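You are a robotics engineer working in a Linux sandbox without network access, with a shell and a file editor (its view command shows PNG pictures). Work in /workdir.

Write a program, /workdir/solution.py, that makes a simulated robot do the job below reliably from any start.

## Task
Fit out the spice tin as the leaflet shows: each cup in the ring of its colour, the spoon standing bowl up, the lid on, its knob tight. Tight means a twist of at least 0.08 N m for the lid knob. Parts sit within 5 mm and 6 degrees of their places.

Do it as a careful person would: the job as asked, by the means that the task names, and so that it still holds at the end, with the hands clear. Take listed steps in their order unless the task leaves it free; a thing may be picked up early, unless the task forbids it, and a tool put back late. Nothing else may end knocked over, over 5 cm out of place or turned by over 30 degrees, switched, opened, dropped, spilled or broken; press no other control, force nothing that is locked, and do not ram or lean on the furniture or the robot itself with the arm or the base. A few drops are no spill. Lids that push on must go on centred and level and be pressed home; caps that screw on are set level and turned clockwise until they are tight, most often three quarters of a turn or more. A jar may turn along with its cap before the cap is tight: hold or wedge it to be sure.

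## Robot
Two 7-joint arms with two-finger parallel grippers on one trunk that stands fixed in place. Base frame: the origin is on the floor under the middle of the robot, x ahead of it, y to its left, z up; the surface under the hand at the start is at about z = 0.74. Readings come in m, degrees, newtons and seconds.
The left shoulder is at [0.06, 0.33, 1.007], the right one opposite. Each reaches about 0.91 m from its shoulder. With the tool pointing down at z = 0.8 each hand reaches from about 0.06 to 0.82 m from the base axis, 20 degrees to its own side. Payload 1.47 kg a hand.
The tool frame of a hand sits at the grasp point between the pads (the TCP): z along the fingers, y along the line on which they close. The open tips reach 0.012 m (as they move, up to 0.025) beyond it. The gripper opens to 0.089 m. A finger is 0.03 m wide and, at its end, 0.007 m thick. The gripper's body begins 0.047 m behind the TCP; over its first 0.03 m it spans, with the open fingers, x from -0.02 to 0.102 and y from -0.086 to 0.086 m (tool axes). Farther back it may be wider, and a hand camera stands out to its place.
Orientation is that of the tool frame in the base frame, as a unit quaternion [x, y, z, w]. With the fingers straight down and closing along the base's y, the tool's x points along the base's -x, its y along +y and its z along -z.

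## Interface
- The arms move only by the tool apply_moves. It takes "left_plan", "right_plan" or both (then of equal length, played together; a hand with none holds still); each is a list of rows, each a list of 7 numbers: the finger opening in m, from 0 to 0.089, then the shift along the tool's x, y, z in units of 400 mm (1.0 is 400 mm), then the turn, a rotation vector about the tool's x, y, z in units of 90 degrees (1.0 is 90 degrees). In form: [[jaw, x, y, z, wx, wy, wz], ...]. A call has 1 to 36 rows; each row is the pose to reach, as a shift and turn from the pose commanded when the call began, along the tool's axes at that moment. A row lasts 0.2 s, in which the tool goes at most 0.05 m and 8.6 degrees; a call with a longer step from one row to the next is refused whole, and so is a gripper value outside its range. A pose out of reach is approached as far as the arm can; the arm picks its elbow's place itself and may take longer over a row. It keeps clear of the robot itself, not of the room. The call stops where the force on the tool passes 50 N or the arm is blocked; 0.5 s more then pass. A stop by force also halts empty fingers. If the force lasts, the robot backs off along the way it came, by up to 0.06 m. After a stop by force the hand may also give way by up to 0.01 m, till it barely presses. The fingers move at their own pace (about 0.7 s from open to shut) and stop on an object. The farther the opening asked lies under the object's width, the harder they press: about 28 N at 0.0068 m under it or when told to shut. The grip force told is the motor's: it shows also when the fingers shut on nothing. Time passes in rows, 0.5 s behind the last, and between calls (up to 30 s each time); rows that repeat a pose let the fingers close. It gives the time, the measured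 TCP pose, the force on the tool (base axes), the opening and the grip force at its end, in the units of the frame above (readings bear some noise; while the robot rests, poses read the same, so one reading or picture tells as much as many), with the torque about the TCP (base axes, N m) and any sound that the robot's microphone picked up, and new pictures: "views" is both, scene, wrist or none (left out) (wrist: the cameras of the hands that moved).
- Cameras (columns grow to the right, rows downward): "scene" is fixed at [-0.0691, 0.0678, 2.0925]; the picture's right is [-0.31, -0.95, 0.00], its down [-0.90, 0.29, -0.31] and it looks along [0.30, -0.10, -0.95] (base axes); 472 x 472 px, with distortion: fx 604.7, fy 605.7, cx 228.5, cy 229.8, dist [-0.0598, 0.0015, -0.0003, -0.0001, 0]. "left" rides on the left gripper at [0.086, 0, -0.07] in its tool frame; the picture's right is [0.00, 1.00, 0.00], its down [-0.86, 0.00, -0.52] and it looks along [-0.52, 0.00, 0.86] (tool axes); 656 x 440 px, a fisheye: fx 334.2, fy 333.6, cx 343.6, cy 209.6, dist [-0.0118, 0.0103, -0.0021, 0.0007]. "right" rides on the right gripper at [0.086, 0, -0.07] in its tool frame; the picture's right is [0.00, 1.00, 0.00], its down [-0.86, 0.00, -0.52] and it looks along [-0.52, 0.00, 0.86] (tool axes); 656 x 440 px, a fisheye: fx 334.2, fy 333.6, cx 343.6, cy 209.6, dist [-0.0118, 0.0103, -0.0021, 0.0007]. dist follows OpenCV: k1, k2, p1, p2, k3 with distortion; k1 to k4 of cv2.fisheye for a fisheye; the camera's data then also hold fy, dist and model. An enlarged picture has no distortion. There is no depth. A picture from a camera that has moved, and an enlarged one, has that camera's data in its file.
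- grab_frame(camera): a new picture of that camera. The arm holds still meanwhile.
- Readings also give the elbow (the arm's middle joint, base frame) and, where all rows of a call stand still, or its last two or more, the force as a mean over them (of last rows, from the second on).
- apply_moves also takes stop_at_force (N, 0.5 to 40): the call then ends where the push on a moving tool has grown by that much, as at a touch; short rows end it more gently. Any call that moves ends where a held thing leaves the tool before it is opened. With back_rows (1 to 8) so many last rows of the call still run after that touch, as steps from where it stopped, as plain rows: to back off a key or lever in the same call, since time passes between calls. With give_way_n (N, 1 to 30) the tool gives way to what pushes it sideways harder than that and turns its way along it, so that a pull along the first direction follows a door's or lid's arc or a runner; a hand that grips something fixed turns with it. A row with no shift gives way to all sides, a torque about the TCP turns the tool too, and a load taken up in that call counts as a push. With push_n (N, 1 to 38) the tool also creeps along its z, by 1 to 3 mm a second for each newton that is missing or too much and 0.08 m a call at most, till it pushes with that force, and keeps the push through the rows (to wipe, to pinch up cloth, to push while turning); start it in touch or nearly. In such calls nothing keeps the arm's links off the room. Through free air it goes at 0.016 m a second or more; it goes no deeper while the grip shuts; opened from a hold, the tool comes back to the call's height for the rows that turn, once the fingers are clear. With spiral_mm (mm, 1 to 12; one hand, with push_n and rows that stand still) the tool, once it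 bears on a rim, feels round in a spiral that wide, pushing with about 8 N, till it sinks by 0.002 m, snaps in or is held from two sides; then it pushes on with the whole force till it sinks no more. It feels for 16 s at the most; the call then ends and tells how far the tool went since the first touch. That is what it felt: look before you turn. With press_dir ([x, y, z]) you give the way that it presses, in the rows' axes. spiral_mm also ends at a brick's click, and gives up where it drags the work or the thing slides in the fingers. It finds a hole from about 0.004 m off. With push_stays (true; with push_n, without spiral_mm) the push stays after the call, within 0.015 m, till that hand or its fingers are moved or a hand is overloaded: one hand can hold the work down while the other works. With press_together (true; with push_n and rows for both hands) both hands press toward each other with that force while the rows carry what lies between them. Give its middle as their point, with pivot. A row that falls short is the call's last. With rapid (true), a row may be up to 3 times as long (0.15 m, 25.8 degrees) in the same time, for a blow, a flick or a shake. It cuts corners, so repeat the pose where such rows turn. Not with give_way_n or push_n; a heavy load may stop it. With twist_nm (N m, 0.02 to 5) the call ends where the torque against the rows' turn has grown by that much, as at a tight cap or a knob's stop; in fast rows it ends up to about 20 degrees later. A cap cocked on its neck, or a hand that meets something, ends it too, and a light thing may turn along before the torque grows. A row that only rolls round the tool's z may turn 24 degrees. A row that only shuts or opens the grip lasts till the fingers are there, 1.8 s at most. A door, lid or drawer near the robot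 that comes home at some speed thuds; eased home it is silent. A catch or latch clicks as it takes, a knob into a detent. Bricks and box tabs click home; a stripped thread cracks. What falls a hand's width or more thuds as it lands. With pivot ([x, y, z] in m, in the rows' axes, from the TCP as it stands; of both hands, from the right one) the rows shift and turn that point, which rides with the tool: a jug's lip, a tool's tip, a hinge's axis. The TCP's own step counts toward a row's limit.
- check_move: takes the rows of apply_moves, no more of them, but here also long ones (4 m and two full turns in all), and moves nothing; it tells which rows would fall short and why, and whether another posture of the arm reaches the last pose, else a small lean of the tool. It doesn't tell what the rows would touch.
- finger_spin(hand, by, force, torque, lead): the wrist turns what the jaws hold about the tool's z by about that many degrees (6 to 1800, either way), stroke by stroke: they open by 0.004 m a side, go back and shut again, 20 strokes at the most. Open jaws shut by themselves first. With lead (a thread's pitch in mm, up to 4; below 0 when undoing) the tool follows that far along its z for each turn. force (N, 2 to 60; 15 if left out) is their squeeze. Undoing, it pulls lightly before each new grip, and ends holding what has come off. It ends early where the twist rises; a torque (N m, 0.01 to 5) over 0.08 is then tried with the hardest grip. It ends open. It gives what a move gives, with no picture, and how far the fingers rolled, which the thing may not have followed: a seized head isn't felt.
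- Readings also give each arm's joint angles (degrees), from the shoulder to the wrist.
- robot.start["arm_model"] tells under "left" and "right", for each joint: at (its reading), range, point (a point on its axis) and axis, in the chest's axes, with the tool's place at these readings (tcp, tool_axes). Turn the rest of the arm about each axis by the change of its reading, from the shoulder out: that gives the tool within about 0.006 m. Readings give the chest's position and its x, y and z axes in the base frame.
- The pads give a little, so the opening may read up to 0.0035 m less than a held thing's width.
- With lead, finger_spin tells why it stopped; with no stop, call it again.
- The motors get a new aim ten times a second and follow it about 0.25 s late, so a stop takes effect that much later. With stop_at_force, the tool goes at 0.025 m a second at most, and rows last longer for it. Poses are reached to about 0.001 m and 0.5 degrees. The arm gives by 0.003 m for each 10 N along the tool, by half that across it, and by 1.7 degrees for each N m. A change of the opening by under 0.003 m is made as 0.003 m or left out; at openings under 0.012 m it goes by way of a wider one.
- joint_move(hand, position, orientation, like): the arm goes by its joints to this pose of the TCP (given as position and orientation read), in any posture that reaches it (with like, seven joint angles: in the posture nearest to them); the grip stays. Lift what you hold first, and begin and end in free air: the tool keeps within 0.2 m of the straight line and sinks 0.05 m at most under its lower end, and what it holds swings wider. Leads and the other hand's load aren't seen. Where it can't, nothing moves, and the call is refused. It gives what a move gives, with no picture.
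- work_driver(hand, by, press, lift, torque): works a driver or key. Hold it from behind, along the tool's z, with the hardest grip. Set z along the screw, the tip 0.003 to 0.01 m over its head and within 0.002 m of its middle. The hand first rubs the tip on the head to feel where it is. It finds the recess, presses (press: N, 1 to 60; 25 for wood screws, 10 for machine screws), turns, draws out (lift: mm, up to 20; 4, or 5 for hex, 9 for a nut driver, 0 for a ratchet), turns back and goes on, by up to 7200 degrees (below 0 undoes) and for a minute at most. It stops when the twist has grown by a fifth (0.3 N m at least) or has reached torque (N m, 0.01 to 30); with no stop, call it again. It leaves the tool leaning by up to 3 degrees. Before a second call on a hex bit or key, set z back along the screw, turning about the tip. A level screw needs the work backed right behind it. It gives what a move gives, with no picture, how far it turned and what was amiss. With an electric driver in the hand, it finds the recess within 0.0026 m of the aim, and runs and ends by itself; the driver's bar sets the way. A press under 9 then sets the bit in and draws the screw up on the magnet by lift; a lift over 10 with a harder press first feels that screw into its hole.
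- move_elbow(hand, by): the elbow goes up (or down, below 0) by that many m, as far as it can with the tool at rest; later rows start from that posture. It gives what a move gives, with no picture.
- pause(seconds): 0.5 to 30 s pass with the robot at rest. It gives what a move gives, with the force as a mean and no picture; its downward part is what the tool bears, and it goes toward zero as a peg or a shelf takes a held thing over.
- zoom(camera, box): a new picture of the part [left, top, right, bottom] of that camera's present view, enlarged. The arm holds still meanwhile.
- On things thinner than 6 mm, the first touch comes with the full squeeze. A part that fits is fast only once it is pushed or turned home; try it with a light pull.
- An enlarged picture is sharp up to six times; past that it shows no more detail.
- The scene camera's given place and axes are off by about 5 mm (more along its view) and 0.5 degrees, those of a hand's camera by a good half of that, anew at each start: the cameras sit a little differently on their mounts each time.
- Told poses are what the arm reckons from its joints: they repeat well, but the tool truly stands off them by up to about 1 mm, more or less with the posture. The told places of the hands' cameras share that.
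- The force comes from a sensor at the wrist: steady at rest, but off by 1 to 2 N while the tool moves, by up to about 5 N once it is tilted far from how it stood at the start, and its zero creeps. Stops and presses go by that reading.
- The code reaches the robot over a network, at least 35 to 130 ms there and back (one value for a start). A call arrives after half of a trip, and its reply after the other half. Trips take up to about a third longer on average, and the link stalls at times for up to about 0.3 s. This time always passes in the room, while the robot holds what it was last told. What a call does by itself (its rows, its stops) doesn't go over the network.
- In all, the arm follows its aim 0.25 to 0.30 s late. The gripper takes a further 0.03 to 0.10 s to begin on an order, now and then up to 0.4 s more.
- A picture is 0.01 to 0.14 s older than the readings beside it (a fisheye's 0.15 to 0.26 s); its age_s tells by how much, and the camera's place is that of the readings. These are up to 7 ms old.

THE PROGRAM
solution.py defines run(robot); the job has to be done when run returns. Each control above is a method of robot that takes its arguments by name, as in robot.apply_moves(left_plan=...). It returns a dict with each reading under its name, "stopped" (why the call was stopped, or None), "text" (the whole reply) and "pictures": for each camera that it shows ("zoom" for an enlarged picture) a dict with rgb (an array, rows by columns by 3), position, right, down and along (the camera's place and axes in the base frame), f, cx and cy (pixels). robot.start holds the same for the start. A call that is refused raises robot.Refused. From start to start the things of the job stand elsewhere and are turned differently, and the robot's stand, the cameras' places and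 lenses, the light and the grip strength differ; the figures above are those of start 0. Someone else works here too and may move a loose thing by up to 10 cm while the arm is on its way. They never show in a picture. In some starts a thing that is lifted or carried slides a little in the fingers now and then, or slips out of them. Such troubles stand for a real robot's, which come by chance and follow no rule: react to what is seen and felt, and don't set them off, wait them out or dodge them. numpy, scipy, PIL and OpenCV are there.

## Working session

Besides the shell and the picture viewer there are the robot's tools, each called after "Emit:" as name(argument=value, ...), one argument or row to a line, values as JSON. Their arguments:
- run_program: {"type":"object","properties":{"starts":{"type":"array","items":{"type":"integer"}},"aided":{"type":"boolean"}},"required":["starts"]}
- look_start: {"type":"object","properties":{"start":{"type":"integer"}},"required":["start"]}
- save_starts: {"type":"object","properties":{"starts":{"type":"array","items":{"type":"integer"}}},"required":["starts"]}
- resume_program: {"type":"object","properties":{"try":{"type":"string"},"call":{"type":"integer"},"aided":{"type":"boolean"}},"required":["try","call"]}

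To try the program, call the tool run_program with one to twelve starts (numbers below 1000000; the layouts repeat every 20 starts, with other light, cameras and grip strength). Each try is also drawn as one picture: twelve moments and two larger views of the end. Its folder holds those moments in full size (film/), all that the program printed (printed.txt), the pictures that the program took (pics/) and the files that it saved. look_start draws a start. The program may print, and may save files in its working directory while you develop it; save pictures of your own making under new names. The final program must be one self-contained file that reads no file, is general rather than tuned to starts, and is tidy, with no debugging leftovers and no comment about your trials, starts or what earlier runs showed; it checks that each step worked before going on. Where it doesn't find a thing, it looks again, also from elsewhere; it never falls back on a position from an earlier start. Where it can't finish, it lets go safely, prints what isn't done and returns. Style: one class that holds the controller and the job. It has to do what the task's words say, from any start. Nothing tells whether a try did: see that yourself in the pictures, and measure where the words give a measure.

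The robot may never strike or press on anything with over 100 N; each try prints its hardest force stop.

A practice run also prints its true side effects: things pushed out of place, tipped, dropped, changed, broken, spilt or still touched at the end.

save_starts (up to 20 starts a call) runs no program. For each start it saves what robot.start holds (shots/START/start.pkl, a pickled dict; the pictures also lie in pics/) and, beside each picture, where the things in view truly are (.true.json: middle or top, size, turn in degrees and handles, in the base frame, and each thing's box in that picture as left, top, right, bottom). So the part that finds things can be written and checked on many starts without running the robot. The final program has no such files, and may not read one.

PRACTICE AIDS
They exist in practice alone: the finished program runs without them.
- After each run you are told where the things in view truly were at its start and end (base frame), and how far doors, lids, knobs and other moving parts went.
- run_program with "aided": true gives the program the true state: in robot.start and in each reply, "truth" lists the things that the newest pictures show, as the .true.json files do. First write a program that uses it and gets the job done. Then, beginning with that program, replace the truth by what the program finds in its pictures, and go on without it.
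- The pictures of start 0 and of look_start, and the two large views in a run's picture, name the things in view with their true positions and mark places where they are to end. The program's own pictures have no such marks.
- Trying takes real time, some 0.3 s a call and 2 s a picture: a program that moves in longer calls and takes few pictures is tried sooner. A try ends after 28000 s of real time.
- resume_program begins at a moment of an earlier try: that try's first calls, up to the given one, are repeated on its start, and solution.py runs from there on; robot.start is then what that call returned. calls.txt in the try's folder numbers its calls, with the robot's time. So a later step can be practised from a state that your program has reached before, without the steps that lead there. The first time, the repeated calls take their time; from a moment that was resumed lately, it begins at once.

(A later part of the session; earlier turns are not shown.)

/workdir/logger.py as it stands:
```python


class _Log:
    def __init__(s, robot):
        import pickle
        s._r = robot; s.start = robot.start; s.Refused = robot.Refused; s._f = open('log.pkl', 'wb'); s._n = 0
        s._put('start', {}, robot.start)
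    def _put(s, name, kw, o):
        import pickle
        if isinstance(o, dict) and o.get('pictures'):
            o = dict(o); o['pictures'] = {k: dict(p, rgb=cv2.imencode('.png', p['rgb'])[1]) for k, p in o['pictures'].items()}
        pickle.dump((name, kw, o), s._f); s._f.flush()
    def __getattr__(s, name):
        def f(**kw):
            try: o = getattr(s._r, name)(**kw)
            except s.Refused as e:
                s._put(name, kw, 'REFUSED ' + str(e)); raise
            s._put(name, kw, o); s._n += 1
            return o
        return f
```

```bash
cd /workdir && cat src/e_*.py src/f_*.py
```

```text
    # ------------------------------------------------------------------ motion

    def call(self, control, **arguments):
        reply = getattr(self.robot, control)(**arguments)
        self.state.update(reply)
        if self.held:
            position, rotation = self.pose(self.held.hand)
            thing = self.things[self.held.name]
            thing.position, thing.rotation = position + rotation @ self.held.offset, rotation @ self.held.rotation
        return reply

    def picture(self, hand, around=None, radius=0.03):
        """A new view from a hand, enlarged round a point if one is given."""
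        if around is None:
            return self.make_view(hand, self.robot.grab_frame(camera=hand)["pictures"][hand])
        whole = self.make_view(hand, self.robot.start["pictures"][hand])
        half = max(55.0, whole.focal[0] * radius / np.linalg.norm(around - whole.position))
        middle = self.project(whole, around).clip(half, np.array(whole.rgb.shape[1::-1]) - half - 1)
        box = [int(edge) for edge in (*(middle - half), *(middle + half))]
        return self.make_view(hand, self.robot.zoom(camera=hand, box=box)["pictures"]["zoom"])

    @staticmethod
    def easy_yaw(hand, position):
        """The yaw at which the wrist stands in the middle of its range."""
        return bearing(position - SHOULDER * [1, SIDE[hand], 1]) + 180.0 * SIDE[hand]

    def path(self, hand, position, rotation, step):
        """Poses on the straight way to a goal, the wrist turning the way that its range allows."""
        here, now = self.pose(hand)
        (yaw0, lean0), (yaw1, lean1) = yaw_and_lean(now), yaw_and_lean(rotation)
        near0 = self.easy_yaw(hand, here) + SIDE[hand] * self.state[hand + "_joint angles"][6]
        near1 = self.easy_yaw(hand, position)
        yaw0, yaw1 = near0 + wrap(yaw0 - near0), near1 + wrap(yaw1 - near1)
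        if abs(wrap(yaw1 - yaw0)) < 15:
            yaw1 = yaw0 + wrap(yaw1 - yaw0)
        angle = abs(yaw1 - yaw0) + np.degrees(np.linalg.norm(lean1 - lean0))
        count = int(np.ceil(max(np.linalg.norm(position - here) / step, angle / 8.0, 1)))
        strides = [1.0] * count
        if step > 0.02 and count > 2:
            strides = [0.25, 0.5, 0.75, *strides[3:], 0.75, 0.5, 0.25]
        return [(here + t * (position - here), tool_pose(yaw0 + t * (yaw1 - yaw0), lean0 + t * (lean1 - lean0)))
                for t in np.cumsum(strides) / sum(strides)]

    def rows(self, hand, poses):
        """Poses as the rows of a plan, whose turn may grow past half a circle."""
        here, now = self.pose(hand)
        rows, turned = [], np.zeros(3)
        for position, rotation in poses:
            short = Rotation.from_matrix(now.T @ rotation).as_rotvec(degrees=True)
            turned = short - 360 * unit(short) * (unit(short) @ (short - turned) > 180)
            rows.append([self.jaw[hand], *((position - here) @ now / 0.4).tolist(), *(turned / 90).tolist()])
        return rows

    def go(self, hand, position, rotation=None, jaw=None, step=0.045, rest=1, **options):
        """Moves straight to a pose; False if the move was stopped on the way."""
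        position = np.array(position, float)
        rotation = self.pose(hand)[1] if rotation is None else rotation
        if jaw is not None:
            self.jaw[hand] = float(min(jaw, OPEN))
        poses = self.path(hand, position, rotation, step)
        while poses:
            count = 20 if len(poses) > 22 else len(poses)
            leg, poses = poses[:count], poses[count:]
            rows = self.rows(hand, leg + leg[-1:] * (0 if poses else rest))
            if self.call("apply_moves", **{hand + "_plan": rows}, **options)["stopped"]:
                return False
            if poses:
                poses = self.path(hand, position, rotation, step)
        return True

    def reach(self, hand, position, rotation=None, jaw=None, slack=0.002, **options):
        """Moves straight to a pose and makes sure that the hand is there."""
        rotation = self.pose(hand)[1] if rotation is None else rotation
        for _ in range(3):
            if not self.go(hand, position, rotation, jaw, **options):
                raise Trouble(f"the {hand} arm was stopped: {self.state['stopped']}")
            here, now = self.pose(hand)
            if np.linalg.norm(here - position) < slack and angle_between(now, rotation) < 1.0 + 300 * slack:
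                return
        if np.linalg.norm(here - position) > 2 * slack or angle_between(now, rotation) > 3.0 + 300 * slack:
            raise Trouble(f"the {hand} arm fell short")

    def cruise(self, hand):
        """The height at which the hand and what it holds pass over everything on the board."""
        if not self.held or self.held.hand != hand:
            tops = [middle_of(thing)[2] + thing.part.height / 2 + overhang(thing) for thing in self.things.values()]
            return max([BOARD + (0.085 if "spoon" in self.placed else 0.065), *tops]) + 0.045
        hang = self.held.offset[2] + 0.025 * (1 + self.held.rotation[2, 2])
        return BOARD + (0.097 if "lid" in self.placed else 0.08) + hang

    def rise(self, hand, height, step=0.03):
        here = self.pose(hand)[0]
        if here[2] < height - 0.004:
            self.reach(hand, [*here[:2], height], slack=0.01, step=step, rest=0)

    def travel(self, hand, position, rotation, jaw=None, slack=0.002):
        """Goes to a pose over the tops of all things, with the other hand out of the way."""
        self.park(OTHER[hand])
        step = 0.035 if self.held else 0.045
        if apart(self.pose(hand)[0], position) > 0.015 or angle_between(self.pose(hand)[1], rotation) > 10:
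            self.rise(hand, self.cruise(hand))
            if position[2] < self.cruise(hand) - 0.004:
                self.reach(hand, [*position[:2], self.cruise(hand)], rotation, jaw, 0.01, step=step, rest=0)
        self.reach(hand, position, rotation, jaw, slack, step=step, rest=2)

    def parked(self, hand):
        return np.linalg.norm(self.pose(hand)[0] - PARKING * [1, SIDE[hand], 1]) < 0.05

    def winding(self, hand):
        """How far the arm has swung its elbow round from the easy posture on its ways."""
        return abs(self.state[hand + "_joint angles"][0] - EASY_POSTURE[0])

    def park(self, hand):
        """Takes an empty hand aside and unwinds its arm there."""
        place = PARKING * [1, SIDE[hand], 1]
        rotation = tool_pose(self.easy_yaw(hand, place) - 100 * SIDE[hand])
        if not self.parked(hand):
            self.rise(hand, self.cruise(hand))
            self.reach(hand, place, rotation, OPEN, 0.02, rest=0)
            if self.winding(hand) > 25:
                self.call("joint_move", hand=hand, position=place.tolist(), like=EASY_POSTURE,
                          orientation=Rotation.from_matrix(rotation).as_quat().tolist())

    def fingers(self, hand, jaw):
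        self.jaw[hand] = float(min(jaw, OPEN))
        self.call("apply_moves", **{hand + "_plan": [[self.jaw[hand]] + [0.0] * 6] * 3})

    def roll(self, hand, degrees, count, rest=0, **options):
        """Turns the tool about its own axis, clockwise as seen from above; False if that was stopped."""
        rows = [[self.jaw[hand], 0.0, 0.0, 0.0, 0.0, 0.0, degrees * k / count / 90] for k in range(1, count + 1)]
        return not self.call("apply_moves", **{hand + "_plan": rows + rows[-1:] * rest}, **options)["stopped"]

    # ------------------------------------------------------------------ taking and putting

    def strain(self, hand, position, rotation):
        """What a pose costs in stretch, wrist turn and nearness to the robot or the leaflet."""
        stretch = apart(position, SHOULDER[:2] * [1, SIDE[hand]])
        wrist = abs(wrap(yaw_and_lean(rotation)[0] - self.easy_yaw(hand, position)))
        camera = position + rotation @ [0.102, 0.0, -0.06]
        return (15 * max(0.0, stretch - 0.55) + 200 * max(0.0, stretch - 0.7) + max(0.0, wrist - 110) / 20
                + max(0.0, wrist - 140) + 30 * max(0.0, camera[0] - self.things["tin"].position[0] - 0.1)
                + 20 * max(0.0, 0.19 - camera[0]))

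    def crowding(self, name, hold, position, rotation):
        """What it costs that the gripper, open for a thing, comes near to other things in this pose."""
        tip, half = tip_reach(hold.opening), hold.opening / 2
        finger = [(0.015, 0.007, z) for z in np.arange(0, -0.037, -0.007)] + [(0.016, 0.016, -0.036)]
        finger += [(0.008, 0.014, z) for z in np.arange(-0.008, -0.03, -0.007)] + [(0.018, 0.045, -0.052)]
        points = [(x, side * (half + y), tip + z) for side in (-1, 1) for wide, y, z in finger
                  for x in (-wide, 0.0, wide)]
        points += [(x, y, -0.047) for x in (-0.02, 0.04, 0.1) for y in np.linspace(-0.086, 0.086, 7)]
        points += [(-0.05, y, z) for y in (-0.04, 0.0, 0.04) for z in np.arange(-0.08, -0.21, -0.03)]
        points = position + np.array(points) @ rotation.T
        room = 1.0
        for thing in self.things.values():
            if thing.name != name:
                beside = apart(points, middle_of(thing)) - thing.part.radius
                over = points[:, 2] - middle_of(thing)[2] - thing.part.height / 2
                inside = thing.part is TIN and self.in_tin(position)
                room = min(room, np.maximum(-beside if inside else beside, 2 * over).min())
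        return 150 * max(0.0, 0.018 - room) + 2000 * max(0.0, 0.002 - room)

    def grip_place(self, thing, rotation, aside=0.0):
        """The TCP's place for a grip, with the thing that far along the tool's x from the pads' middle.
        Fingers that come from a thing's side reach past its axis, as far as the ground and the tin let them."""
        hold, axis = grip_on(thing, rotation), thing.rotation[:, 2]
        tips = thing.position + hold.tips * axis
        if hold is BY_ENDS:
            tips -= 0.011 * rotation[:, 2]
        elif hold in (BY_NECK, BY_STEM, LENGTHWISE):
            tips[2] = BOARD + 0.015 * abs(rotation[2, 0])
        elif axis @ rotation[:, 2] > -np.cos(np.radians(FALLEN)):
            depth = -0.002 if self.in_tin(thing.position) else 0.008
            tips = middle_of(thing) + 0.007 * abs(axis @ rotation[:, 0]) * axis + depth * rotation[:, 2]
            tips[2] = max(tips[2], lowest(thing) + 0.003 + 0.015 * abs(rotation[2, 0]))
        return tips - rotation @ [aside, 0.0, tip_reach(hold.width)]

    @staticmethod
    def grips_on_round(thing):
        """The tool's rotations for a grip on a round part, each with its cost: along its axis or, if it leans,
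        pitched against that or by its ends."""
        tilt = tilt_of(thing.rotation)
        for turned in range(0, 360, 15):
            matched = tool_pose(turned, lean_of(thing.rotation[:, 2]) * (tilt > 7))
            ways = [(matched, 0)]
            if tilt > 7:
                pitched = [(matched @ turn([0, 1, 0], pitch), 5 + abs(pitch) / 15) for pitch in range(-20, 151, 10)]
                ways += [(rotation, cost) for rotation, cost in pitched if abs(rotation[2, 1]) < 0.25]
            if thing.part is CUP and tilt > 45:
                ends = [matched @ turn([1, 0, 0], side) for side in (-90, 90)]
                ways += [(rotation, 14 + tilt_of(-rotation) / 15) for rotation in ends]
            yield from ((turned, rotation, cost) for rotation, cost in ways if tilt_of(-rotation) < 34)

    def option(self, hand, thing, rotation, cost=0.0, aside=0.0, **more):
        """A grip with its cost, which grows if the tin would hide the knob or if the like has failed before."""
        position, hold = self.grip_place(thing, rotation, aside), grip_on(thing, rotation)
        cost += self.strain(hand, position, rotation) + self.crowding(thing.name, hold, position, rotation)
        if thing.part is KNOB and not self.in_tin(position):
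            cost += 8 * self.in_tin(position + 0.055 * rotation[:, 0])
        cost += 10 * sum(np.linalg.norm(position - place) < 0.02 and angle_between(rotation, turned) < 12
                         for place, turned in self.blocked)
        return SimpleNamespace(cost=cost, hand=hand, position=position, rotation=rotation, aside=aside, hold=hold,
                               **more)

    def choose(self, options):
        """The cheapest of the options (with cost, hand, position, rotation) that its arm can get to."""
        for hand in SIDE:
            if self.winding(hand) > 90 and not self.held:
                self.park(hand)
        failed = []
        options = sorted(options, key=lambda option: option.cost)
        for option in options:
            if len(failed) > 40 or option.cost > options[0].cost + 40:
                break
            if any(option.hand == other.hand and angle_between(option.rotation, other.rotation) < 45
                   and option.rotation[:, 2] @ other.rotation[:, 2] > 0.995 for other in failed):
                continue
            self.park(OTHER[option.hand])
            way = self.path(option.hand, option.position - 0.06 * option.rotation[:, 2], option.rotation, 0.045)
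            rows = self.rows(option.hand, way[2::3] + [way[-1], (option.position, option.rotation)])
            if "fall short" not in self.robot.check_move(**{option.hand + "_plan": rows})["text"]:
                return option
            failed.append(option)
        raise Trouble("no arm gets to it")

    @staticmethod
    def proven(found):
        if found.score < found.part.sure or found.seen < 0.12:
            raise Trouble(f"{found.name} is not where it should be")
        return found

    def look_at(self, name, hand):
        """Finds a thing that stands free anew, near where it was last seen."""
        view = self.picture(hand)
        thing = self.proven(self.fit_standing(self.things[name], [view]))
        if thing.part is CUP:
            misfits = self.band_misfits(thing, [view])
            if misfits[list(RINGS).index(name)] > misfits.min() + 3:
                raise Trouble("another cup stands in its place")
        return thing

    def approach(self, name, way, blind):
        """Brings the open fingers round a thing; unless blind, it looks again at each stage of the way down.
        Round a fallen thing the fingers go as far as its neighbours let them."""
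        hand, hold, thing = way.hand, way.hold, self.things[name]
        back, planned, fallen = -way.rotation[:, 2], thing.rotation, tilt_of(thing.rotation) > FALLEN
        above = way.position + back * (self.cruise(hand) - way.position[2]) / back[2]
        self.travel(hand, above, way.rotation, hold.opening, 0.004)
        for stage in range(5):
            if not blind and not fallen:
                thing = self.things[name] = self.look_at(name, hand)
            rotation = thing.rotation @ planned.T @ way.rotation if thing.part is FRAME else way.rotation
            place = self.grip_place(thing, rotation, way.aside)
            off = (place - self.pose(hand)[0]) @ rotation
            if np.linalg.norm(off[:2]) < 0.002 and abs(off[2]) < 0.003:
                return
            if stage == 0 or np.linalg.norm(off[:2]) > 0.004:
                over = thing.part.height - hold.tips + 0.015 + 0.025 * (1 - back @ thing.rotation[:, 2])
                self.reach(hand, place + over * back, rotation, step=0.005, stop_at_force=8)
            elif not self.go(hand, place, rotation, step=0.005, rest=2, stop_at_force=4):
                if fallen and (self.pose(hand)[0] - place) @ back < 0.022:
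                    return
                raise Trouble("the fingers met something")
        raise Trouble("it doesn't stay in its place")

    def take(self, name, way, blind=False):
        """Grips a thing and lifts it. A grip that fails on a fallen thing is noted, so that another is tried."""
        hand = way.hand
        try:
            self.approach(name, way, blind)
            self.pinch(hand, way.hold)
        except Trouble:
            if tilt_of(self.things[name].rotation) > FALLEN:
                self.blocked.append((way.position, way.rotation))
            raise
        thing, (position, rotation) = self.things[name], self.pose(hand)
        offset = (thing.position - position) @ rotation
        offset[1] = -way.hold.tips * thing.rotation[:, 2] @ rotation[:, 1]
        self.held = SimpleNamespace(name=name, hand=hand, hold=way.hold, gap=self.gap(hand), offset=offset,
                                    rotation=rotation.T @ thing.rotation, origin=SimpleNamespace(**vars(thing)))
        self.reach(hand, position + 0.025 * UP - way.aside * rotation[:, 0] * (name == "knob"), slack=0.004,
                   step=0.008, rest=0)
        self.check_grip()
        self.rise(hand, self.cruise(hand) + overhang(thing))
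        self.check_grip()

    def pinch(self, hand, hold):
        self.fingers(hand, hold.squeeze)
        if abs(self.gap(hand) - hold.width) > (0.0035 if hold.squeeze else 0.0025):
            raise Trouble("the fingers didn't shut on it")

    def holding(self):
        return self.held is not None and self.gap(self.held.hand) > self.held.gap - 0.002

    def check_grip(self):
        if not self.holding():
            raise Trouble("it has slipped out of the fingers")

    def look_in_hand(self, view):
        """Measures how the thing in hand sits in the fingers, between which it may have slid down."""
        thing = self.things[self.held.name]
        free = {"frame": TIPS + SPINS, "knob": RISES}.get(thing.name, TIPS)
        kept, *slid = [self.fit(thing_at(thing.name, thing.part, thing.position - way * UP, thing.rotation), [view],
                                free) for way in (0.0, 0.004, 0.008)]
        found = best_of(slid) if best_of(slid).score > kept.score + 0.03 else kept
        if found.score > thing.part.sure:
            position, rotation = self.pose(self.held.hand)
            self.held.offset, self.held.rotation = (found.position - position) @ rotation, rotation.T @ found.rotation
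            self.things[thing.name] = found

    def tool_for(self, foot, yaw):
        """The tool's pose, at about this yaw, that holds the thing in hand as upright as it can over a place."""
        lean = -lean_of(tool_pose(yaw) @ self.held.rotation[:, 2]) * self.held.hold.rights
        rotation = tool_pose(yaw, unit(lean) * min(np.linalg.norm(lean), MOST_LEAN))
        return foot - rotation @ self.held.offset, rotation

    def lower(self, foot, yaw):
        """Lowers the thing in hand onto a place till it touches; tells how far over that place it stopped."""
        hand = self.held.hand
        position, rotation = self.tool_for(foot, yaw)
        self.reach(hand, [*position[:2], self.pose(hand)[0][2]], rotation, slack=0.001, step=0.015)
        for force in (3, 5):
            self.go(hand, position - 0.004 * UP, rotation, step=0.005, stop_at_force=force)
            self.check_grip()
            short = self.pose(hand)[0][2] - position[2]
            if short < 0.002:
                break
        return short

    def bring(self, foot, yaw, aim, play=0.0):
        """Carries the thing in hand to a place, aims anew there and lowers it in; tries again if it meets an edge."""
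        hand, name = self.held.hand, self.held.name
        for nudge in NUDGES:
            position, rotation = self.tool_for(foot, yaw)
            self.travel(hand, [*position[:2], self.cruise(hand)], rotation)
            self.check_grip()
            view = self.picture(hand)
            if name != "spoon":
                self.look_in_hand(view)
            if name == "frame":
                yaw = yaw_and_lean(self.pose(hand)[1])[0] - bearing(self.things[name].rotation[:, 0])
            foot = aim(view)
            end = foot + tool_pose(yaw) @ nudge + SPOON_DROP * (self.held.hold is GRIPS["spoon"]) * UP
            if self.lower(end, yaw) < max(play, self.held.hold.play):
                return foot
            self.rise(hand, self.cruise(hand), step=0.015)
        raise Trouble("it doesn't go down into its place")

    def release(self, hand, hold):
        self.held = None
        self.fingers(hand, hold.release)
        self.rise(hand, self.pose(hand)[0][2] + 0.025, step=0.01)

    def free_spot(self, name):
        """A bare place on the board, among the things that stand on it, where both arms get to."""
        spots = TABLE_GRID[::5, ::5, :2].reshape(-1, 2)
        spots = spots[self.board.find_simplex(spots) >= 0]
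        thing, tin = self.things[name], self.things["tin"].position
        room = np.min([apart(spots, other.position) - other.part.radius - thing.part.radius
                       for other in self.things.values() if other is not thing], axis=0)
        stretch = np.max([apart(spots, SHOULDER[:2] * [1, side]) for side in (-1, 1)], axis=0)
        cost = (20 * np.maximum(0.045 - room, 0) + 200 * np.maximum(0.01 - room, 0) + 4 * np.maximum(stretch - 0.62, 0)
                + 2 * np.maximum(0.33 - spots[:, 0], 0) + np.maximum(spots[:, 0] - tin[0], 0)
                + 0.3 * apart(spots, self.held.origin.position))
        return np.r_[spots[cost.argmin()], BOARD]

    def set_down(self, foot, yaws=range(0, 360, 15), play=0.03):
        """Puts the thing in hand down at a place, standing if the grip on it allows that."""
        name, hand, hold = self.held.name, self.held.hand, self.held.hold
        self.rise(hand, self.cruise(hand))
        poses = [(yaw, *self.tool_for(foot, yaw)) for yaw in yaws]
        way = self.choose([SimpleNamespace(
            hand=hand, yaw=yaw, position=position, rotation=rotation,
            cost=self.strain(hand, position, rotation) + self.strain(hand, position - 0.25 * rotation[:, 2], rotation)
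            + self.crowding(name, hold, position + 0.02 * UP * (hold is BY_ENDS), rotation))
            for yaw, position, rotation in poses])
        self.bring(foot, way.yaw, lambda _: foot, play)
        self.release(hand, hold)
        thing = self.things[name]
        if tilt_of(thing.rotation) < 50:
            self.things[name] = thing_at(name, thing.part, [*thing.position[:2], BOARD],
                                         turn(UP, bearing(thing.rotation[:, 0])))

    def let_go(self):
        """Frees both hands: what is still held goes back to where it stood, or to a bare place if it leant there."""
        if self.holding() and self.held.hold is GRIPS["spoon"]:
            self.set_down(self.things["holder"].position, (-90, 90), 0.0)
        elif self.holding():
            origin = self.held.origin
            upright = tilt_of(origin.rotation) < 3 and abs(origin.position[2] - BOARD) < 0.004
            self.set_down(origin.position if upright else self.free_spot(origin.name))
        self.held = None
        for hand in SIDE:
            if self.state[hand + "_gripper_force"] > 5:
                self.fingers(hand, self.gap(hand) + 0.008)
            self.rise(hand, self.cruise(hand))
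```

```bash
cd /workdir && cat src/g_*.py
```

```text
    # ------------------------------------------------------------------ taking stock

    def survey(self, due):
        """Looks over the whole table with both hands, each time from other places, and takes stock.
        If the part that is due doesn't stand there plainly, it is sought as fallen."""
        places = SURVEY + SURVEY_SHIFTS[self.surveys % len(SURVEY_SHIFTS)]
        self.surveys += 1
        for hand in SIDE:
            here = self.pose(hand)[0]
            if here[0] > 0.45:
                self.go(hand, [0.45, here[1], max(here[2], PARKING[2])], rest=0)
            self.park(hand)
        views = []
        for hand in SIDE:
            own = []
            for place in places * [1, SIDE[hand], 1]:
                self.travel(hand, place, tool_pose(90 * SIDE[hand]), OPEN, 0.02)
                own.append(self.picture(hand))
            if hand not in self.calibrated and self.calibrate(own) > 0.6:
                self.calibrated.add(hand)
            views += own
        self.things = {name: thing for name, thing in self.things.items()
                       if name in ("tin", "holder", "spoon", *self.placed)}
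        self.find_tin(views)
        self.find_loose_parts(views)
        standing = [thing.position[:2] for thing in self.things.values() if abs(thing.position[2] - BOARD) < 0.004]
        if self.board is None and len(standing) > 5:
            self.board = Delaunay(standing)
        shape = {"frame": FRAME, "lid": LID, "knob": KNOB, "spoon": None}.get(due, CUP)
        if shape and (due not in self.things or self.things[due].score < shape.sure + 0.2):
            views += self.look_round(self.things["tin"].position)
            (self.find_perched if due in ON_RIM else self.find_fallen)(due, shape, views)

    def look_round(self, place, enlarged=False):
        """Three views of a place from three sides."""
        hand, views = "left" if place[1] > 0 else "right", []
        for yaw in self.easy_yaw(hand, place) + SIDE[hand] * np.array([-120, 0, 120]):
            self.travel(hand, place + 0.19 * UP, tool_pose(yaw), OPEN, 0.02)
            views.append(self.picture(hand, place if enlarged else None, 0.11))
        return views

    def find_tin(self, views):
        """Finds the tin and its lid; what has been put into the tin goes with it."""
        before = self.things.get("tin")
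        self.find(self.candidates("tin", TIN, views, 3, spare=self.things), views)
        tin = self.need("tin")
        lids = [] if "lid" in self.placed else self.candidates("lid", LID, views, 3)
        if "spoon" in self.placed:
            lids += self.candidates("lid", LID, views, 2, BOARD + LID_SEAT, self.things)
        self.find(lids, views, TIPS)
        lid = self.things.get("lid")
        if lid and lid.position[2] > BOARD + LID_SEAT / 2:
            self.things["tin"] = thing_at("tin", TIN, [*lid.position[:2], BOARD]) if self.lid_is_on() else before
        elif "frame" in self.placed:
            self.things["frame"].position = tin.position + IN_TIN * UP
            self.follow_frame(views)

    def find_loose_parts(self, views):
        if "frame" not in self.placed:
            self.find_frame(self.likeliest_on("frame", FRAME, views, TABLE_GRID, BOARD * UP), views)
        self.find_cups(views, [colour for colour in RINGS if colour not in self.placed])
        knobs = self.candidates("knob", KNOB, views, 6) + self.candidates("knob", KNOB, views, 2, TABLE)
        if "lid" in self.placed:
            knobs += [thing_at("knob", KNOB, [*self.things["lid"].position[:2], BOARD + height])
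                      for height in (KNOB_START, KNOB_SEAT)]
        self.find(knobs, views)
        holders = [self.things["holder"]] if "holder" in self.things else []
        self.find(holders + self.candidates("holder", HOLDER, views, 15), views)
        if "holder" in self.things:
            self.things.setdefault("spoon", spoon_at(self.things["holder"].position, LEVEL))

    def need(self, *names):
        for name in names:
            if name not in self.things:
                raise Trouble(f"{name} is not found")
        return self.things[names[0]]

    def confirm(self, thing, view, free=SLIDES):
        """Fits a thing where it is believed to be."""
        return self.proven(self.fit(thing, [view], free))

    def follow_frame(self, views):
        """Measures the frame in the tin anew, with the cups that stand in it."""
        cups = [colour for colour in RINGS if colour in self.placed]
        frame = self.things["frame"]
        rims = [circle(0.0242, CUP.height, 32, centre=RINGS[colour][:2], kind=BRIGHT_LINE) for colour in cups]
        filled = part(FRAME.radius, FRAME.height, FRAME.sure, [FRAME.rows, *rims])
        found = self.proven(self.fit(thing_at("frame", filled, frame.position, frame.rotation), views, SLIDES + SPINS))
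        frame.position, frame.rotation = found.position, found.rotation
        for colour in cups:
            self.things[colour].position = self.in_frame(RINGS[colour])
        return frame

    def in_frame(self, place):
        return self.things["frame"].position + self.things["frame"].rotation @ place

    def aim_in_frame(self, place, view):
        self.follow_frame([view])
        return self.in_frame(place)

    def aim_in_tin(self, place, view):
        self.things["tin"] = self.confirm(self.things["tin"], view)
        return self.things["tin"].position + IN_TIN * UP + place

    def aim_at_ring(self, colour, view):
        """A ring's middle, shifted a little toward its due place, so that the cups keep the loose frame centred."""
        ring = self.aim_in_frame(RINGS[colour], view)
        off = self.aim_in_tin(RINGS[colour], view) - ring
        return ring + unit(off) * min(np.linalg.norm(off), 0.0015)

    @staticmethod
    def sits(thing, foot):
        """Whether a thing stands upright at its place."""
        return apart(thing.position, foot) < 0.0045 and abs(thing.position[2] - foot[2]) < 0.005 \
            and tilt_of(thing.rotation) < (6 if thing.part is CUP else 2.5)

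    def lid_is_on(self):
        """Whether the lid lies level at the height that it has when it is pressed home."""
        lid = self.things["lid"]
        return self.sits(lid, [*lid.position[:2], BOARD + LID_SEAT])

    # ------------------------------------------------------------------ the job

    def put_frame(self):
        frame, tin = self.need("frame", "tin"), self.things["tin"]
        if not self.sits(frame, tin.position + IN_TIN * UP) or abs(bearing(frame.rotation[:, 0])) > 4:
            way = self.choose([self.option(hand, frame, frame.rotation @ tool_pose(yaw), yaw=yaw,
                                           cost=self.strain(hand, tin.position, tool_pose(yaw)))
                               for hand in SIDE for yaw in range(0, 360, 60)])
            self.take("frame", way)
            foot = self.bring(tin.position, way.yaw, partial(self.aim_in_tin, np.zeros(3)))
            self.release(way.hand, way.hold)
            self.reach(way.hand, [*foot[:2], BOARD + 0.13], slack=0.006, rest=2)
            frame = self.confirm(thing_at("frame", FRAME, foot), self.picture(way.hand), TIPS + SPINS)
            if not self.sits(frame, foot) or abs(bearing(frame.rotation[:, 0])) > 4:
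                raise Trouble("it doesn't lie flat in the tin")
        self.things["frame"] = thing_at("frame", FRAME, [*frame.position[:2], BOARD + IN_TIN],
                                        turn(UP, bearing(frame.rotation[:, 0])))

    def ways_to_cup(self, colour):
        """The grips on a cup, each with the yaw at which the fingers then fit between the ring's neighbours."""
        cup, ring = self.things[colour], self.in_frame(RINGS[colour])
        outward = ring - self.things["frame"].position
        ends = ([(bearing(outward), 0.006), (bearing(-outward), -0.006)] if RINGS[colour].any()
                else [(yaw, 0.0) for yaw in range(0, 360, 30)])
        for hand in SIDE:
            cost, yaw, aside = min((self.strain(hand, ring, tool_pose(yaw)), yaw, aside) for yaw, aside in ends)
            relay = cost > 8
            cost = min(cost, 8) + 0.3 * self.parked(hand)
            for turned, rotation, askew in self.grips_on_round(cup):
                yield self.option(hand, cup, rotation, cost + askew + abs(wrap(turned - yaw)) / 400,
                                  0.0 if askew else aside, yaw=yaw, relay=relay or askew > 0)

    def right_cup(self, cup):
        """Tips a cup that leans in a ring back upright, with the shut fingertips in its mouth."""
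        lean = heading(bearing(cup.rotation[:, 2]))
        start, end = cup.position + CUP.height * cup.rotation[:, 2] + 0.01 * lean, middle_of(cup) - 0.012 * lean
        start[2] = end[2] = BOARD + IN_TIN + CUP.height + 0.004 + tip_reach(0.0)
        way = self.choose(SimpleNamespace(hand=hand, position=start, rotation=rotation,
                                          cost=self.strain(hand, start, rotation))
                          for hand in SIDE for rotation in (tool_pose(bearing(lean) + side) for side in (0, 180)))
        self.travel(way.hand, [*start[:2], self.cruise(way.hand)], way.rotation, 0.0)
        for place in (start, end):
            self.go(way.hand, place, step=0.004, stop_at_force=6)
        self.rise(way.hand, self.cruise(way.hand))

    def put_cup(self, colour):
        """Puts a cup into its ring; one that is gripped askew or by the far arm is first stood on a bare place."""
        cup = self.need(colour)
        if self.sits(cup, self.in_frame(RINGS[colour])):
            return
        if self.in_tin(cup.position) and 15 < tilt_of(cup.rotation) < 75 and self.righted.count(colour) < 3:
            self.righted.append(colour)
            self.right_cup(cup)
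            raise Trouble("it leant in a ring and has been tipped back")
        for _ in range(4):
            way = self.choose(self.ways_to_cup(colour))
            hand = way.hand
            self.take(colour, way)
            if not way.relay and tilt_of(self.held.origin.rotation) > 3:
                self.reach(hand, self.pose(hand)[0], slack=0.01)
                self.look_in_hand(self.picture(hand))
            if not way.relay and tilt_of(-self.held.rotation) < 6:
                break
            self.set_down(self.free_spot(colour))
        else:
            raise Trouble("it doesn't sit straight in the fingers")
        ring = self.bring(self.in_frame(RINGS[colour]), way.yaw, partial(self.aim_at_ring, colour))
        self.release(hand, way.hold)
        self.reach(hand, [*self.pose(hand)[0][:2], BOARD + 0.13], jaw=GRIPS[colour].opening, slack=0.006, rest=2)
        self.things[colour] = self.confirm(thing_at(colour, CUP, ring), self.picture(hand))
        if not self.sits(self.things[colour], ring):
            raise Trouble("it doesn't stand in its ring")

    def look_down(self, hand, hole, yaw):
        """An enlarged view of a hole and what stands in it, from almost straight above."""
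        rotation = tool_pose(yaw)
        self.travel(hand, [*(hole - 0.06 * rotation[:, 0])[:2], BOARD + 0.12], rotation, OPEN, 0.004)
        return self.picture(hand, hole + 0.025 * UP, 0.035)

    def spoon_in(self, hole, view):
        """The spoon as it stands in a hole, leaning or turned, or None."""
        leans = [turn(heading(side), tilt) for tilt in (3, 6, 9) for side in range(0, 360, 180 // tilt)]
        rough = ranked(self.fit(spoon_at(hole, posture), [view], LEANS, (8, 5, 3)) for posture in SPUN + leans)
        found = best_of(self.fit(spoon, [view], SLIDES + LEANS + SPINS, (4, 2, 1.5)) for spoon in rough[:6])
        return found if found.score > SPOON.sure else None

    def righting_ways(self, spoon):
        """The pitched grips on the lying spoon from which it can be turned upright."""
        rotation = tool_pose(bearing(-spoon.rotation[:, 2])) @ turn([0, 1, 0], -30)
        return [self.option(hand, spoon, rotation) for hand in SIDE]

    def lay_spoon_out(self, spoon):
        """Carries the lying spoon flat to a bare place and lays it so that a pitched hand gets to it."""
        way = self.choose(self.option(hand, spoon, tool_pose(bearing(spoon.rotation[:, 2]) + turned), 100 * abs(aside),
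                                      aside)
                          for hand in SIDE for turned in range(0, 360, 90) for aside in (0.0, -0.007, 0.007))
        self.take("spoon", way)
        foot = self.free_spot("spoon") + 0.003 * UP

        def cost(yaw):
            laid = thing_at("spoon", BARE_SPOON, foot, tool_pose(yaw) @ self.held.rotation)
            off_board = self.board.find_simplex((foot + 0.04 * laid.rotation[:, 2])[:2]) < 0
            return (min(other.cost for other in self.righting_ways(laid)) + 5 * off_board
                    + self.strain(way.hand, foot, tool_pose(yaw)))

        self.set_down(foot, sorted(range(0, 360, 15), key=cost)[:2])

    def stray_spoon(self):
        """Finds a dropped spoon near where it was last known and, if it lies, stands it on its foot."""
        for count in range(5):
            place = np.r_[middle_of(self.things["spoon"])[:2], BOARD]
            spoon = self.things["spoon"] = self.find_stray_spoon(place, self.look_round(place, enlarged=True))
            if tilt_of(spoon.rotation) < FALLEN:
                return spoon
            if min(way.cost for way in self.righting_ways(spoon)) > 3 + 4 * count:
                self.lay_spoon_out(spoon)
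            else:
                self.take("spoon", self.choose(self.righting_ways(spoon)))
                self.set_down(self.free_spot("spoon"))
        raise Trouble("it doesn't stay standing")

    def ways_to_spoon(self, spoon, hands, aside=0.008):
        """The grips on the bowl's faces, set aside so that the fingers will clear the tin's rim at the socket."""
        spin, socket = turn(UP, bearing(spoon.rotation[:, 0])), self.in_frame(SOCKET)
        return [self.option(hand, spoon, spin @ tool_pose(yaw), self.strain(hand, socket, tool_pose(yaw)),
                            aside * np.sign(yaw), yaw=yaw) for hand in hands for yaw in (-90, 90)]

    def take_spoon(self, hand, hole, spoon):
        """Pinches the bowl by its faces, which sets it straight across them; a lean along them is allowed for."""
        spin = turn(UP, bearing(spoon.rotation[:, 0]))
        lean = -np.degrees(np.arcsin(spoon.rotation[:, 2] @ spin[:, 1]))
        lean, aside = (lean, 0.012) if abs(lean) > 3.5 else (0.0, 0.008)
        spoon = self.things["spoon"] = spoon_at(hole, spin @ turn([1, 0, 0], lean))
        way = self.choose(self.ways_to_spoon(spoon, [hand], aside))
        self.take("spoon", way, blind=True)
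        return way

    def put_spoon(self):
        """Moves the spoon from its holder into the frame's socket, or sets it in anew if it leans there."""
        holder, socket = self.need("holder"), self.in_frame(SOCKET)
        way = self.choose(self.ways_to_spoon(spoon_at(holder.position, LEVEL), SIDE))
        hand = way.hand
        view = self.look_down(hand, socket, way.yaw)
        frame = self.follow_frame([self.picture(hand)])
        found = self.fit(thing_at("socket", SOCKET_TOP, self.in_frame(SOCKET)), [view], SLIDES, ENLARGED)
        place = (found.position - frame.position) @ frame.rotation if found.score > SOCKET_TOP.sure else SOCKET
        in_socket = self.spoon_in(self.in_frame(place), view)
        view = self.look_down(hand, holder.position, way.yaw)
        holder = self.things["holder"] = self.fit(holder, [view], SLIDES, ENLARGED)
        in_holder = self.spoon_in(holder.position, view)
        if in_holder:
            way = self.take_spoon(hand, holder.position, in_holder)
        elif not in_socket:
            spoon = self.stray_spoon()
            way = self.take_spoon(hand, spoon.position, spoon)
        elif tilt_of(in_socket.rotation) > 4.5:
            way = self.take_spoon(hand, self.in_frame(place) + 0.005 * UP, in_socket)
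        if self.held:
            socket = self.bring(socket, way.yaw, partial(self.aim_in_frame, place))
            self.release(hand, way.hold)
            in_socket = self.spoon_in(socket, self.look_down(hand, socket, way.yaw))
            if not in_socket or tilt_of(in_socket.rotation) > 4.5:
                raise Trouble("it doesn't stand upright in its socket")
        self.things["spoon"] = in_socket

    def ways_round(self, thing, goal):
        """The grips on a round thing that is to go to a place, each with the best yaw there."""
        lean = lean_of(thing.rotation[:, 2]) * (tilt_of(thing.rotation) > 3)
        for hand in SIDE:
            cost, yaw = min((self.strain(hand, goal, tool_pose(yaw)), yaw) for yaw in range(0, 360, 15))
            for turned in range(0, 360, 15):
                yield self.option(hand, thing, tool_pose(turned, lean), cost + abs(wrap(turned - yaw)) / 400, yaw=yaw)

    def put_lid(self):
        """Puts the lid on, carrying it by its stud, and presses it home."""
        lid, tin = self.need("lid"), self.things["tin"]
        if self.lid_is_on():
            return
        way = self.choose(self.ways_round(lid, tin.position))
        hand, rotation = way.hand, tool_pose(way.yaw)
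        if apart(lid.position, tin.position) > TIN.radius:
            self.travel(hand, tin.position + 0.02 * rotation[:, 0] + 0.14 * UP, rotation, OPEN, 0.01)
            view = self.picture(hand)
            tin = self.things["tin"] = self.confirm(tin, view)
            self.follow_frame([view])
        frame = self.things["frame"]
        place = (tin.position + LID_SEAT * UP - frame.position) @ frame.rotation
        self.take("lid", way)
        seat = self.bring(tin.position, way.yaw, partial(self.aim_in_frame, place))
        self.roll(hand, 0, 6, push_n=15)
        self.release(hand, way.hold)
        self.reach(hand, seat + 0.02 * rotation[:, 0] + 0.11 * UP, jaw=OPEN, slack=0.01, rest=2)
        self.things["lid"] = self.confirm(thing_at("lid", LID, seat), self.picture(hand), TIPS)
        if not self.lid_is_on():
            raise Trouble("it doesn't sit home on the tin")

    def put_knob(self):
        """Sets the knob on the lid's stud, unless it is there already, and screws it tight."""
        knob = self.need("knob")
        self.things["lid"] = thing_at("lid", LID, [*self.things["lid"].position[:2], BOARD + LID_SEAT])
        stud = self.things["lid"].position + (KNOB_START - LID_SEAT) * UP
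        if tilt_of(knob.rotation) > 10 or 0 < apart(knob.position, stud) - LID.radius < 0.022:
            self.take("knob", self.choose(self.option(hand, knob, rotation, askew + 100 * abs(aside), aside)
                                          for _, rotation, askew in self.grips_on_round(knob)
                                          for hand in SIDE for aside in (0.0, -0.007)))
            self.set_down(self.free_spot("knob"))
            knob = self.things["knob"]
        way = self.choose(self.ways_round(knob, stud))
        hand, yaw = way.hand, self.easy_yaw(way.hand, stud) + STROKE / 2

        def aim(view):
            self.things["lid"] = self.confirm(self.things["lid"], view)
            return np.r_[self.things["lid"].position[:2], stud[2]]

        if apart(knob.position, stud) < 0.005:
            self.travel(hand, [*stud[:2], BOARD + 0.15], tool_pose(yaw), GRIPS["knob"].opening)
            stud = np.r_[aim(self.picture(hand))[:2], BOARD + KNOB_SEAT + 0.002]
            self.go(hand, self.grip_place(thing_at("knob", KNOB, stud), tool_pose(yaw)), step=0.005, stop_at_force=4)
            self.pinch(hand, GRIPS["knob"])
        else:
            self.take("knob", way)
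            stud, self.screwed = self.bring(stud, yaw, aim), 0.0
        self.held = None
        self.screw_on(hand, yaw)
        self.release(hand, way.hold)
        self.reach(hand, [*stud[:2], BOARD + 0.15], jaw=OPEN, slack=0.01, rest=2)
        seat = np.r_[stud[:2], BOARD + KNOB_SEAT]
        self.things["knob"] = self.confirm(thing_at("knob", KNOB, seat), self.picture(hand), RISES)

    def screw_on(self, hand, yaw):
        """Turns the knob down its stud, pushing so that the lid can't turn along, then tightens it."""
        start = self.pose(hand)[0] + self.screwed / 360 * PITCH * UP

        def rolled():
            return (yaw - yaw_and_lean(self.pose(hand)[1])[0] + 30) % 360 - 30

        for _ in range(14):
            self.roll(hand, 0, 3, push_n=10)
            free = self.roll(hand, STROKE, STROKE // 10, push_n=10, twist_nm=0.06)
            self.screwed += rolled()
            self.fingers(hand, 0.045)
            self.roll(hand, -rolled(), int(abs(rolled()) / 20) + 1)
            self.reach(hand, start - self.screwed / 360 * PITCH * UP, tool_pose(yaw))
            rest = self.state[hand + "_moment"][2]
            self.pinch(hand, GRIPS["knob"])
            if not free and self.screwed > LEAST_TURN and self.tighten(hand, rest):
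                return
        raise Trouble("it doesn't get tight")

    def tighten(self, hand, rest):
        """Turns on in small steps till the wrist's twist, less its reading at rest, shows the knob tight."""
        self.roll(hand, 0, 4, push_n=14)
        for _ in range(20):
            self.roll(hand, 3, 2, 2, push_n=14)
            twist = self.state[hand + "_moment"][2] - rest
            if twist > TIGHT:
                break
        return twist > 0.8 * TIGHT

    def attempt(self, name, step):
        """Does a step; when it goes wrong, frees the hands, takes stock and begins it anew."""
        for count in range(ATTEMPTS):
            try:
                if count or not self.surveys:
                    self.let_go()
                    self.survey(name)
                step()
                return True
            except (Trouble, self.robot.Refused) as trouble:
                print(f"Step '{name}': {trouble}.")
        return False

    def put_down_here(self):
        if self.holding():
            hand = self.held.hand
            self.go(hand, [*self.pose(hand)[0][:2], TABLE], step=0.005, stop_at_force=5)
            self.release(hand, self.held.hold)

    def withdraw(self):
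        """Lets go of whatever is held and takes both hands clear of the table."""
        for step in (self.let_go, self.put_down_here, partial(self.park, "left"), partial(self.park, "right")):
            try:
                step()
            except (Trouble, self.robot.Refused) as trouble:
                print(f"While withdrawing: {trouble}.")

    def run(self):
        steps = {"frame": self.put_frame, **{colour: partial(self.put_cup, colour) for colour in RINGS},
                 "spoon": self.put_spoon, "lid": self.put_lid, "knob": self.put_knob}
        for name, step in steps.items():
            if name not in self.placed:
                if not self.attempt(name, step):
                    break
                self.placed.append(name)
        self.withdraw()
        missing = [name for name in steps if name not in self.placed]
        print("Not done: " + ", ".join(missing) if missing else "The spice tin is fitted out.")


def run(robot):
    SpiceTinJob(robot).run()
```

```bash
cd /workdir && cat dev.py mk.py hook_spoon.py && time python3 t57.py 052
```

```text
import sys,pickle,json,glob,time,numpy as np,cv2
np.set_printoptions(precision=2,suppress=True,linewidth=220)
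def build(parts=None,out='/workdir/solution.py'):
    src=''.join(open(f).read() for f in sorted(glob.glob('/workdir/src/*.py')))
    if out: open(out,'w').write(src)
    return src
def save(f,im): cv2.imwrite(f,np.clip(im,0,255).astype('u1')[:,:,::-1])
def truth(s):
    T={}
    for c in ['scene','left','right']:
        for t in json.load(open(f'/workdir/shots/{s}/pics/000_{c}.true.json'))['things']: T[t['name']]=t
    return T
class Fake:
    class Refused(Exception): pass
    def __init__(s,start): s.start=start
def start(s): return pickle.load(open(f'/workdir/shots/{s}/start.pkl','rb'))

def load_log(folder):
    out=[]
    with open(folder+'/log.pkl','rb') as f:
        while True:
            try: n,k,o=pickle.load(f)
            except EOFError: break
            if isinstance(o,dict) and o.get('pictures'):
                for p in o['pictures'].values(): p['rgb']=cv2.imdecode(p['rgb'],1)
            out.append((n,k,o))
    return out

def views_of(folder,Job,calibrate=True,which=None):
    """job with calibrated mounts, and all views of a log (with .truth, .index)"""
    log=load_log(folder); views=[]
    if 'left' not in log[0][2].get('pictures',{}) or 'right' not in log[0][2]['pictures']: log[0][2]['pictures']={**log[2][2]['pictures'],**log[3][2]['pictures']}
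    j=Job(Fake(log[0][2]))
    for i,(n,k,o) in enumerate(log):
        if not isinstance(o,dict): continue
        if n!='check_move': j.state.update(o)
        for c,p in (o.get('pictures') or {}).items():
            h=k.get('camera',c)
            if h=='scene' or (which and not which(i)): continue
            v=j.make_view(h,p); v.truth={t['name']:t for t in o.get('truth',[])}; v.index=i; views.append(v)
    if calibrate:
        for h in('left','right'):
            vs=[v for v in views if v.hand==h and v.gap>0.088 and v.fisheye][:6]
            if vs: j.calibrate(vs)
        for v in views: j.place_camera(v)
    return j,views
def sheet(ims,cols,f,scale=1.0):
    ims=[cv2.resize(np.clip(i,0,255).astype('u1'),None,fx=scale,fy=scale,interpolation=cv2.INTER_AREA if scale<1 else cv2.INTER_CUBIC) for i in ims]
    H=max(i.shape[0] for i in ims); W=max(i.shape[1] for i in ims); rows=-(-len(ims)//cols)
    out=np.zeros((rows*H,cols*W,3),'u1')
    for k,i in enumerate(ims):
        if i.ndim==2: i=np.dstack([i]*3)
        out[k//cols*H:k//cols*H+i.shape[0],k%cols*W:k%cols*W+i.shape[1]]=i
    save(f,out)

def view_of_pkl(j,f,hand):
    from scipy.spatial.transform import Rotation
    o=pickle.load(open(f,'rb')); p=list(o['pictures'].values())[0]
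    if hand+'_position' in o: j.state.update(o)
    else:
        A=np.c_[p['right'],p['down'],p['along']]; R=A@np.array([[0.0, -0.856, -0.517], [1.0, 0.0, 0.0], [0.0, -0.517, 0.856]]).T
        j.state[hand+'_orientation']=Rotation.from_matrix(R).as_quat(); j.state[hand+'_position']=np.array(p['position'])-R@[.086,0,-.0693]; j.state[hand+'_finger_gap']=.0888
    return j.make_view(hand,p)
def overlay(j,v,things,scale=1.0,box=None,gain=1.0,pad=25):
    im=cv2.resize(np.clip(v.rgb*gain,0,255).astype('u1'),None,fx=scale,fy=scale,interpolation=cv2.INTER_CUBIC); allp=[]
    for t,col in zip(things,[(0,255,0),(255,0,255),(0,255,255),(255,255,0)]*9):
        P,_,_=j.outline(v,t)
        if len(P)==0: continue
        px=(j.project(v,P)+.5)*scale-.5; allp.append(px)
        for u in px: cv2.circle(im,tuple(int(round(a*16)) for a in u),14,col,-1,cv2.LINE_AA,4)
    if box and allp:
        a=np.vstack(allp); c=(a.min(0)+a.max(0))/2; h=(a.max(0)-a.min(0)).max()/2+pad
        im=cv2.warpAffine(im,np.array([[box/2/h,0,(h-c[0])*box/2/h],[0,box/2/h,(h-c[1])*box/2/h]]),(box,box),flags=cv2.INTER_AREA if h>box/2 else cv2.INTER_CUBIC)
    elif box: im=cv2.resize(im,(box,box))
    return im
def job0(Job,s=0):
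    st=start(s); j=Job(Fake(st))
    for h in('left','right'): j.calibrate([j.make_view(h,st['pictures'][h])])
    return j
def revive(j,v):
    v.rgb=v.rgb.astype(np.float32); v.image=np.sqrt(v.rgb+6.0)*16.0; v.edges=j.edge_field(v.image,v.scale); return v
def tr(v,key):
    return next((t for n,t in v.truth.items() if key in n),None)
def raw(folder):
    out=[]
    with open(folder+'/log.pkl','rb') as f:
        while True:
            try: out.append(pickle.load(f))
            except EOFError: return out
"""dev build: logging proxy, prints go to dbg.txt, only troubles are printed. mk.py [n placed, for resume] [x,y] ; env HOOK=file adds test hooks"""
import sys,os
from dev import build
n=int(sys.argv[1]) if len(sys.argv)>1 else 0
src=build(out=None)+open('/workdir/logger.py').read()+open('/workdir/devjob.py').read()+(open(os.environ['HOOK']).read() if os.environ.get('HOOK') else '')+'''
def run(robot):
    log = _Log(robot)
    if robot.start.get('clock', 1) > 0:
        log.start = dict(log.pause(seconds=0.5), pictures={h: log.grab_frame(camera=h)['pictures'][h] for h in SIDE})
    job = Dev(log)
    if robot.start.get('clock', 1) > 0:
        exec(%r)
    job.run()
''' % (open('/workdir/seed.py').read().replace('@N',str(n)).replace('@TIN',sys.argv[2] if len(sys.argv)>2 else '0,0'))
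open('/workdir/solution.py','w').write(src)

import random
class Dev(Dev):
    dropped = ()
    def bring(s, foot, yaw, aim, play=0.0):
        name, hand = s.held.name, s.held.hand
        if name == 'spoon' and not s.dropped:
            random.seed(name + str(s.robot.start['left_position']) + str(s.robot.start['pictures']['left']['f']))
            s.dropped += (name,)
            position, rotation = s.tool_for(foot, yaw)
            poses = s.path(hand, np.array([*position[:2], s.cruise(hand)]), rotation, 0.035)[:20]
            rows = s.rows(hand, poses + poses[-1:] * 2)
            k = random.randrange(0, 3)
            f = random.uniform(0.1, 0.45)
            rows = [[0.0] + [f * x for x in rows[-1][1:]]] * 3 + [[0.02] + [f * x for x in rows[-1][1:]]] * 3
            rows = rows[:1 + k] + rows[3:]
            s.jaw[hand] = 0.02; s.held = None
            s.call('apply_moves', **{hand + '_plan': rows})
            o = s.call('pause', seconds=2); o = s.robot.grab_frame(camera=hand)
            t = next((t for t in o.get('truth', []) if name in t['name']), None)
            print('DROP', name, k, round(f, 2), t and (t['centre'], t['tilt'], t['yaw'], (np.array(t['centre']) - s.things['holder'].position).round(3)))
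            raise Trouble('test drop')
        return super().bring(foot, yaw, aim, play)
    def attempt(s, name, step):
        if name in RINGS:
            s.placed = [n for n in s.placed if n not in RINGS]
            return True
        s.placed = [n for n in s.placed if n not in RINGS]
        return name != 'lid' and super().attempt(name, step)
052_start440 0 found 0.41 0 [ 0.53 -0.1   0.  ] [(0.33, 121), (0.34, 30), (0.36, 61)]
052_start443 90 found 0.44 90 [-0.19 35.63  0.  ] [(0.03, 18), (0.28, 10), (0.3, 76)]
052_start443 90 found 0.48 90 [ 0.13 -0.05  0.  ] [(0.03, 19), (0.3, 21), (0.3, 11)]
052_start443 90 found 0.36 90 [ 1.4  -0.89  0.  ] [(0.07, 19), (0.3, 11), (0.3, 12)]
052_start443 90 found 0.43 90 [ 0.83 -1.96  0.  ] [(0.05, 19), (0.33, 11), (0.31, 12)]
052_start443 0 found 0.37 0 [ 0.31 -1.3   0.  ] [(0.3, 92), (0.32, 2), (0.32, 19)]
052_start444 90 found 0.48 90 [-0.7  -0.52  0.  ] [(0.02, 18), (0.25, 7), (0.27, 23)]
052_start444 90 found 0.52 90 [-0.75  0.38  0.  ] [(0.04, 17), (0.32, 12), (0.29, 18)]
052_start444 0 found 0.38 0 [-0.65 -0.58  0.  ] [(0.29, 6), (0.31, 18), (0.31, 86)]
052_start445 90 found 0.41 90 [-8.53 34.04  0.  ] [(0.02, 18), (0.29, 22), (0.28, 11)]
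052_start445 90 found 0.44 90 [-0.34  0.43  0.  ] [(0.03, 19), (0.25, 10), (0.24, 14)]
052_start445 90 found 0.42 90 [-7.93 34.61  0.  ] [(0.03, 19), (0.27, 10), (0.24, 14)]
052_start445 90 found 0.43 90 [-5.4  36.27  0.  ] [(0.03, 19), (0.3, 13), (0.29, 14)]
052_start445 90 found 0.42 90 [-5.38 36.26  0.  ] [(0.03, 19), (0.27, 11), (0.28, 14)]
052_start445 90 found 0.48 90 [-0.01  0.06  0.  ] [(0.03, 19), (0.28, 21), (0.29, 13)]
052_start445 90 found 0.46 90 [ 0.41 -0.17  0.  ] [(0.02, 19), (0.28, 11), (0.24, 14)]
real	5m12.415s
user	5m10.260s
sys	0m1.145s
```

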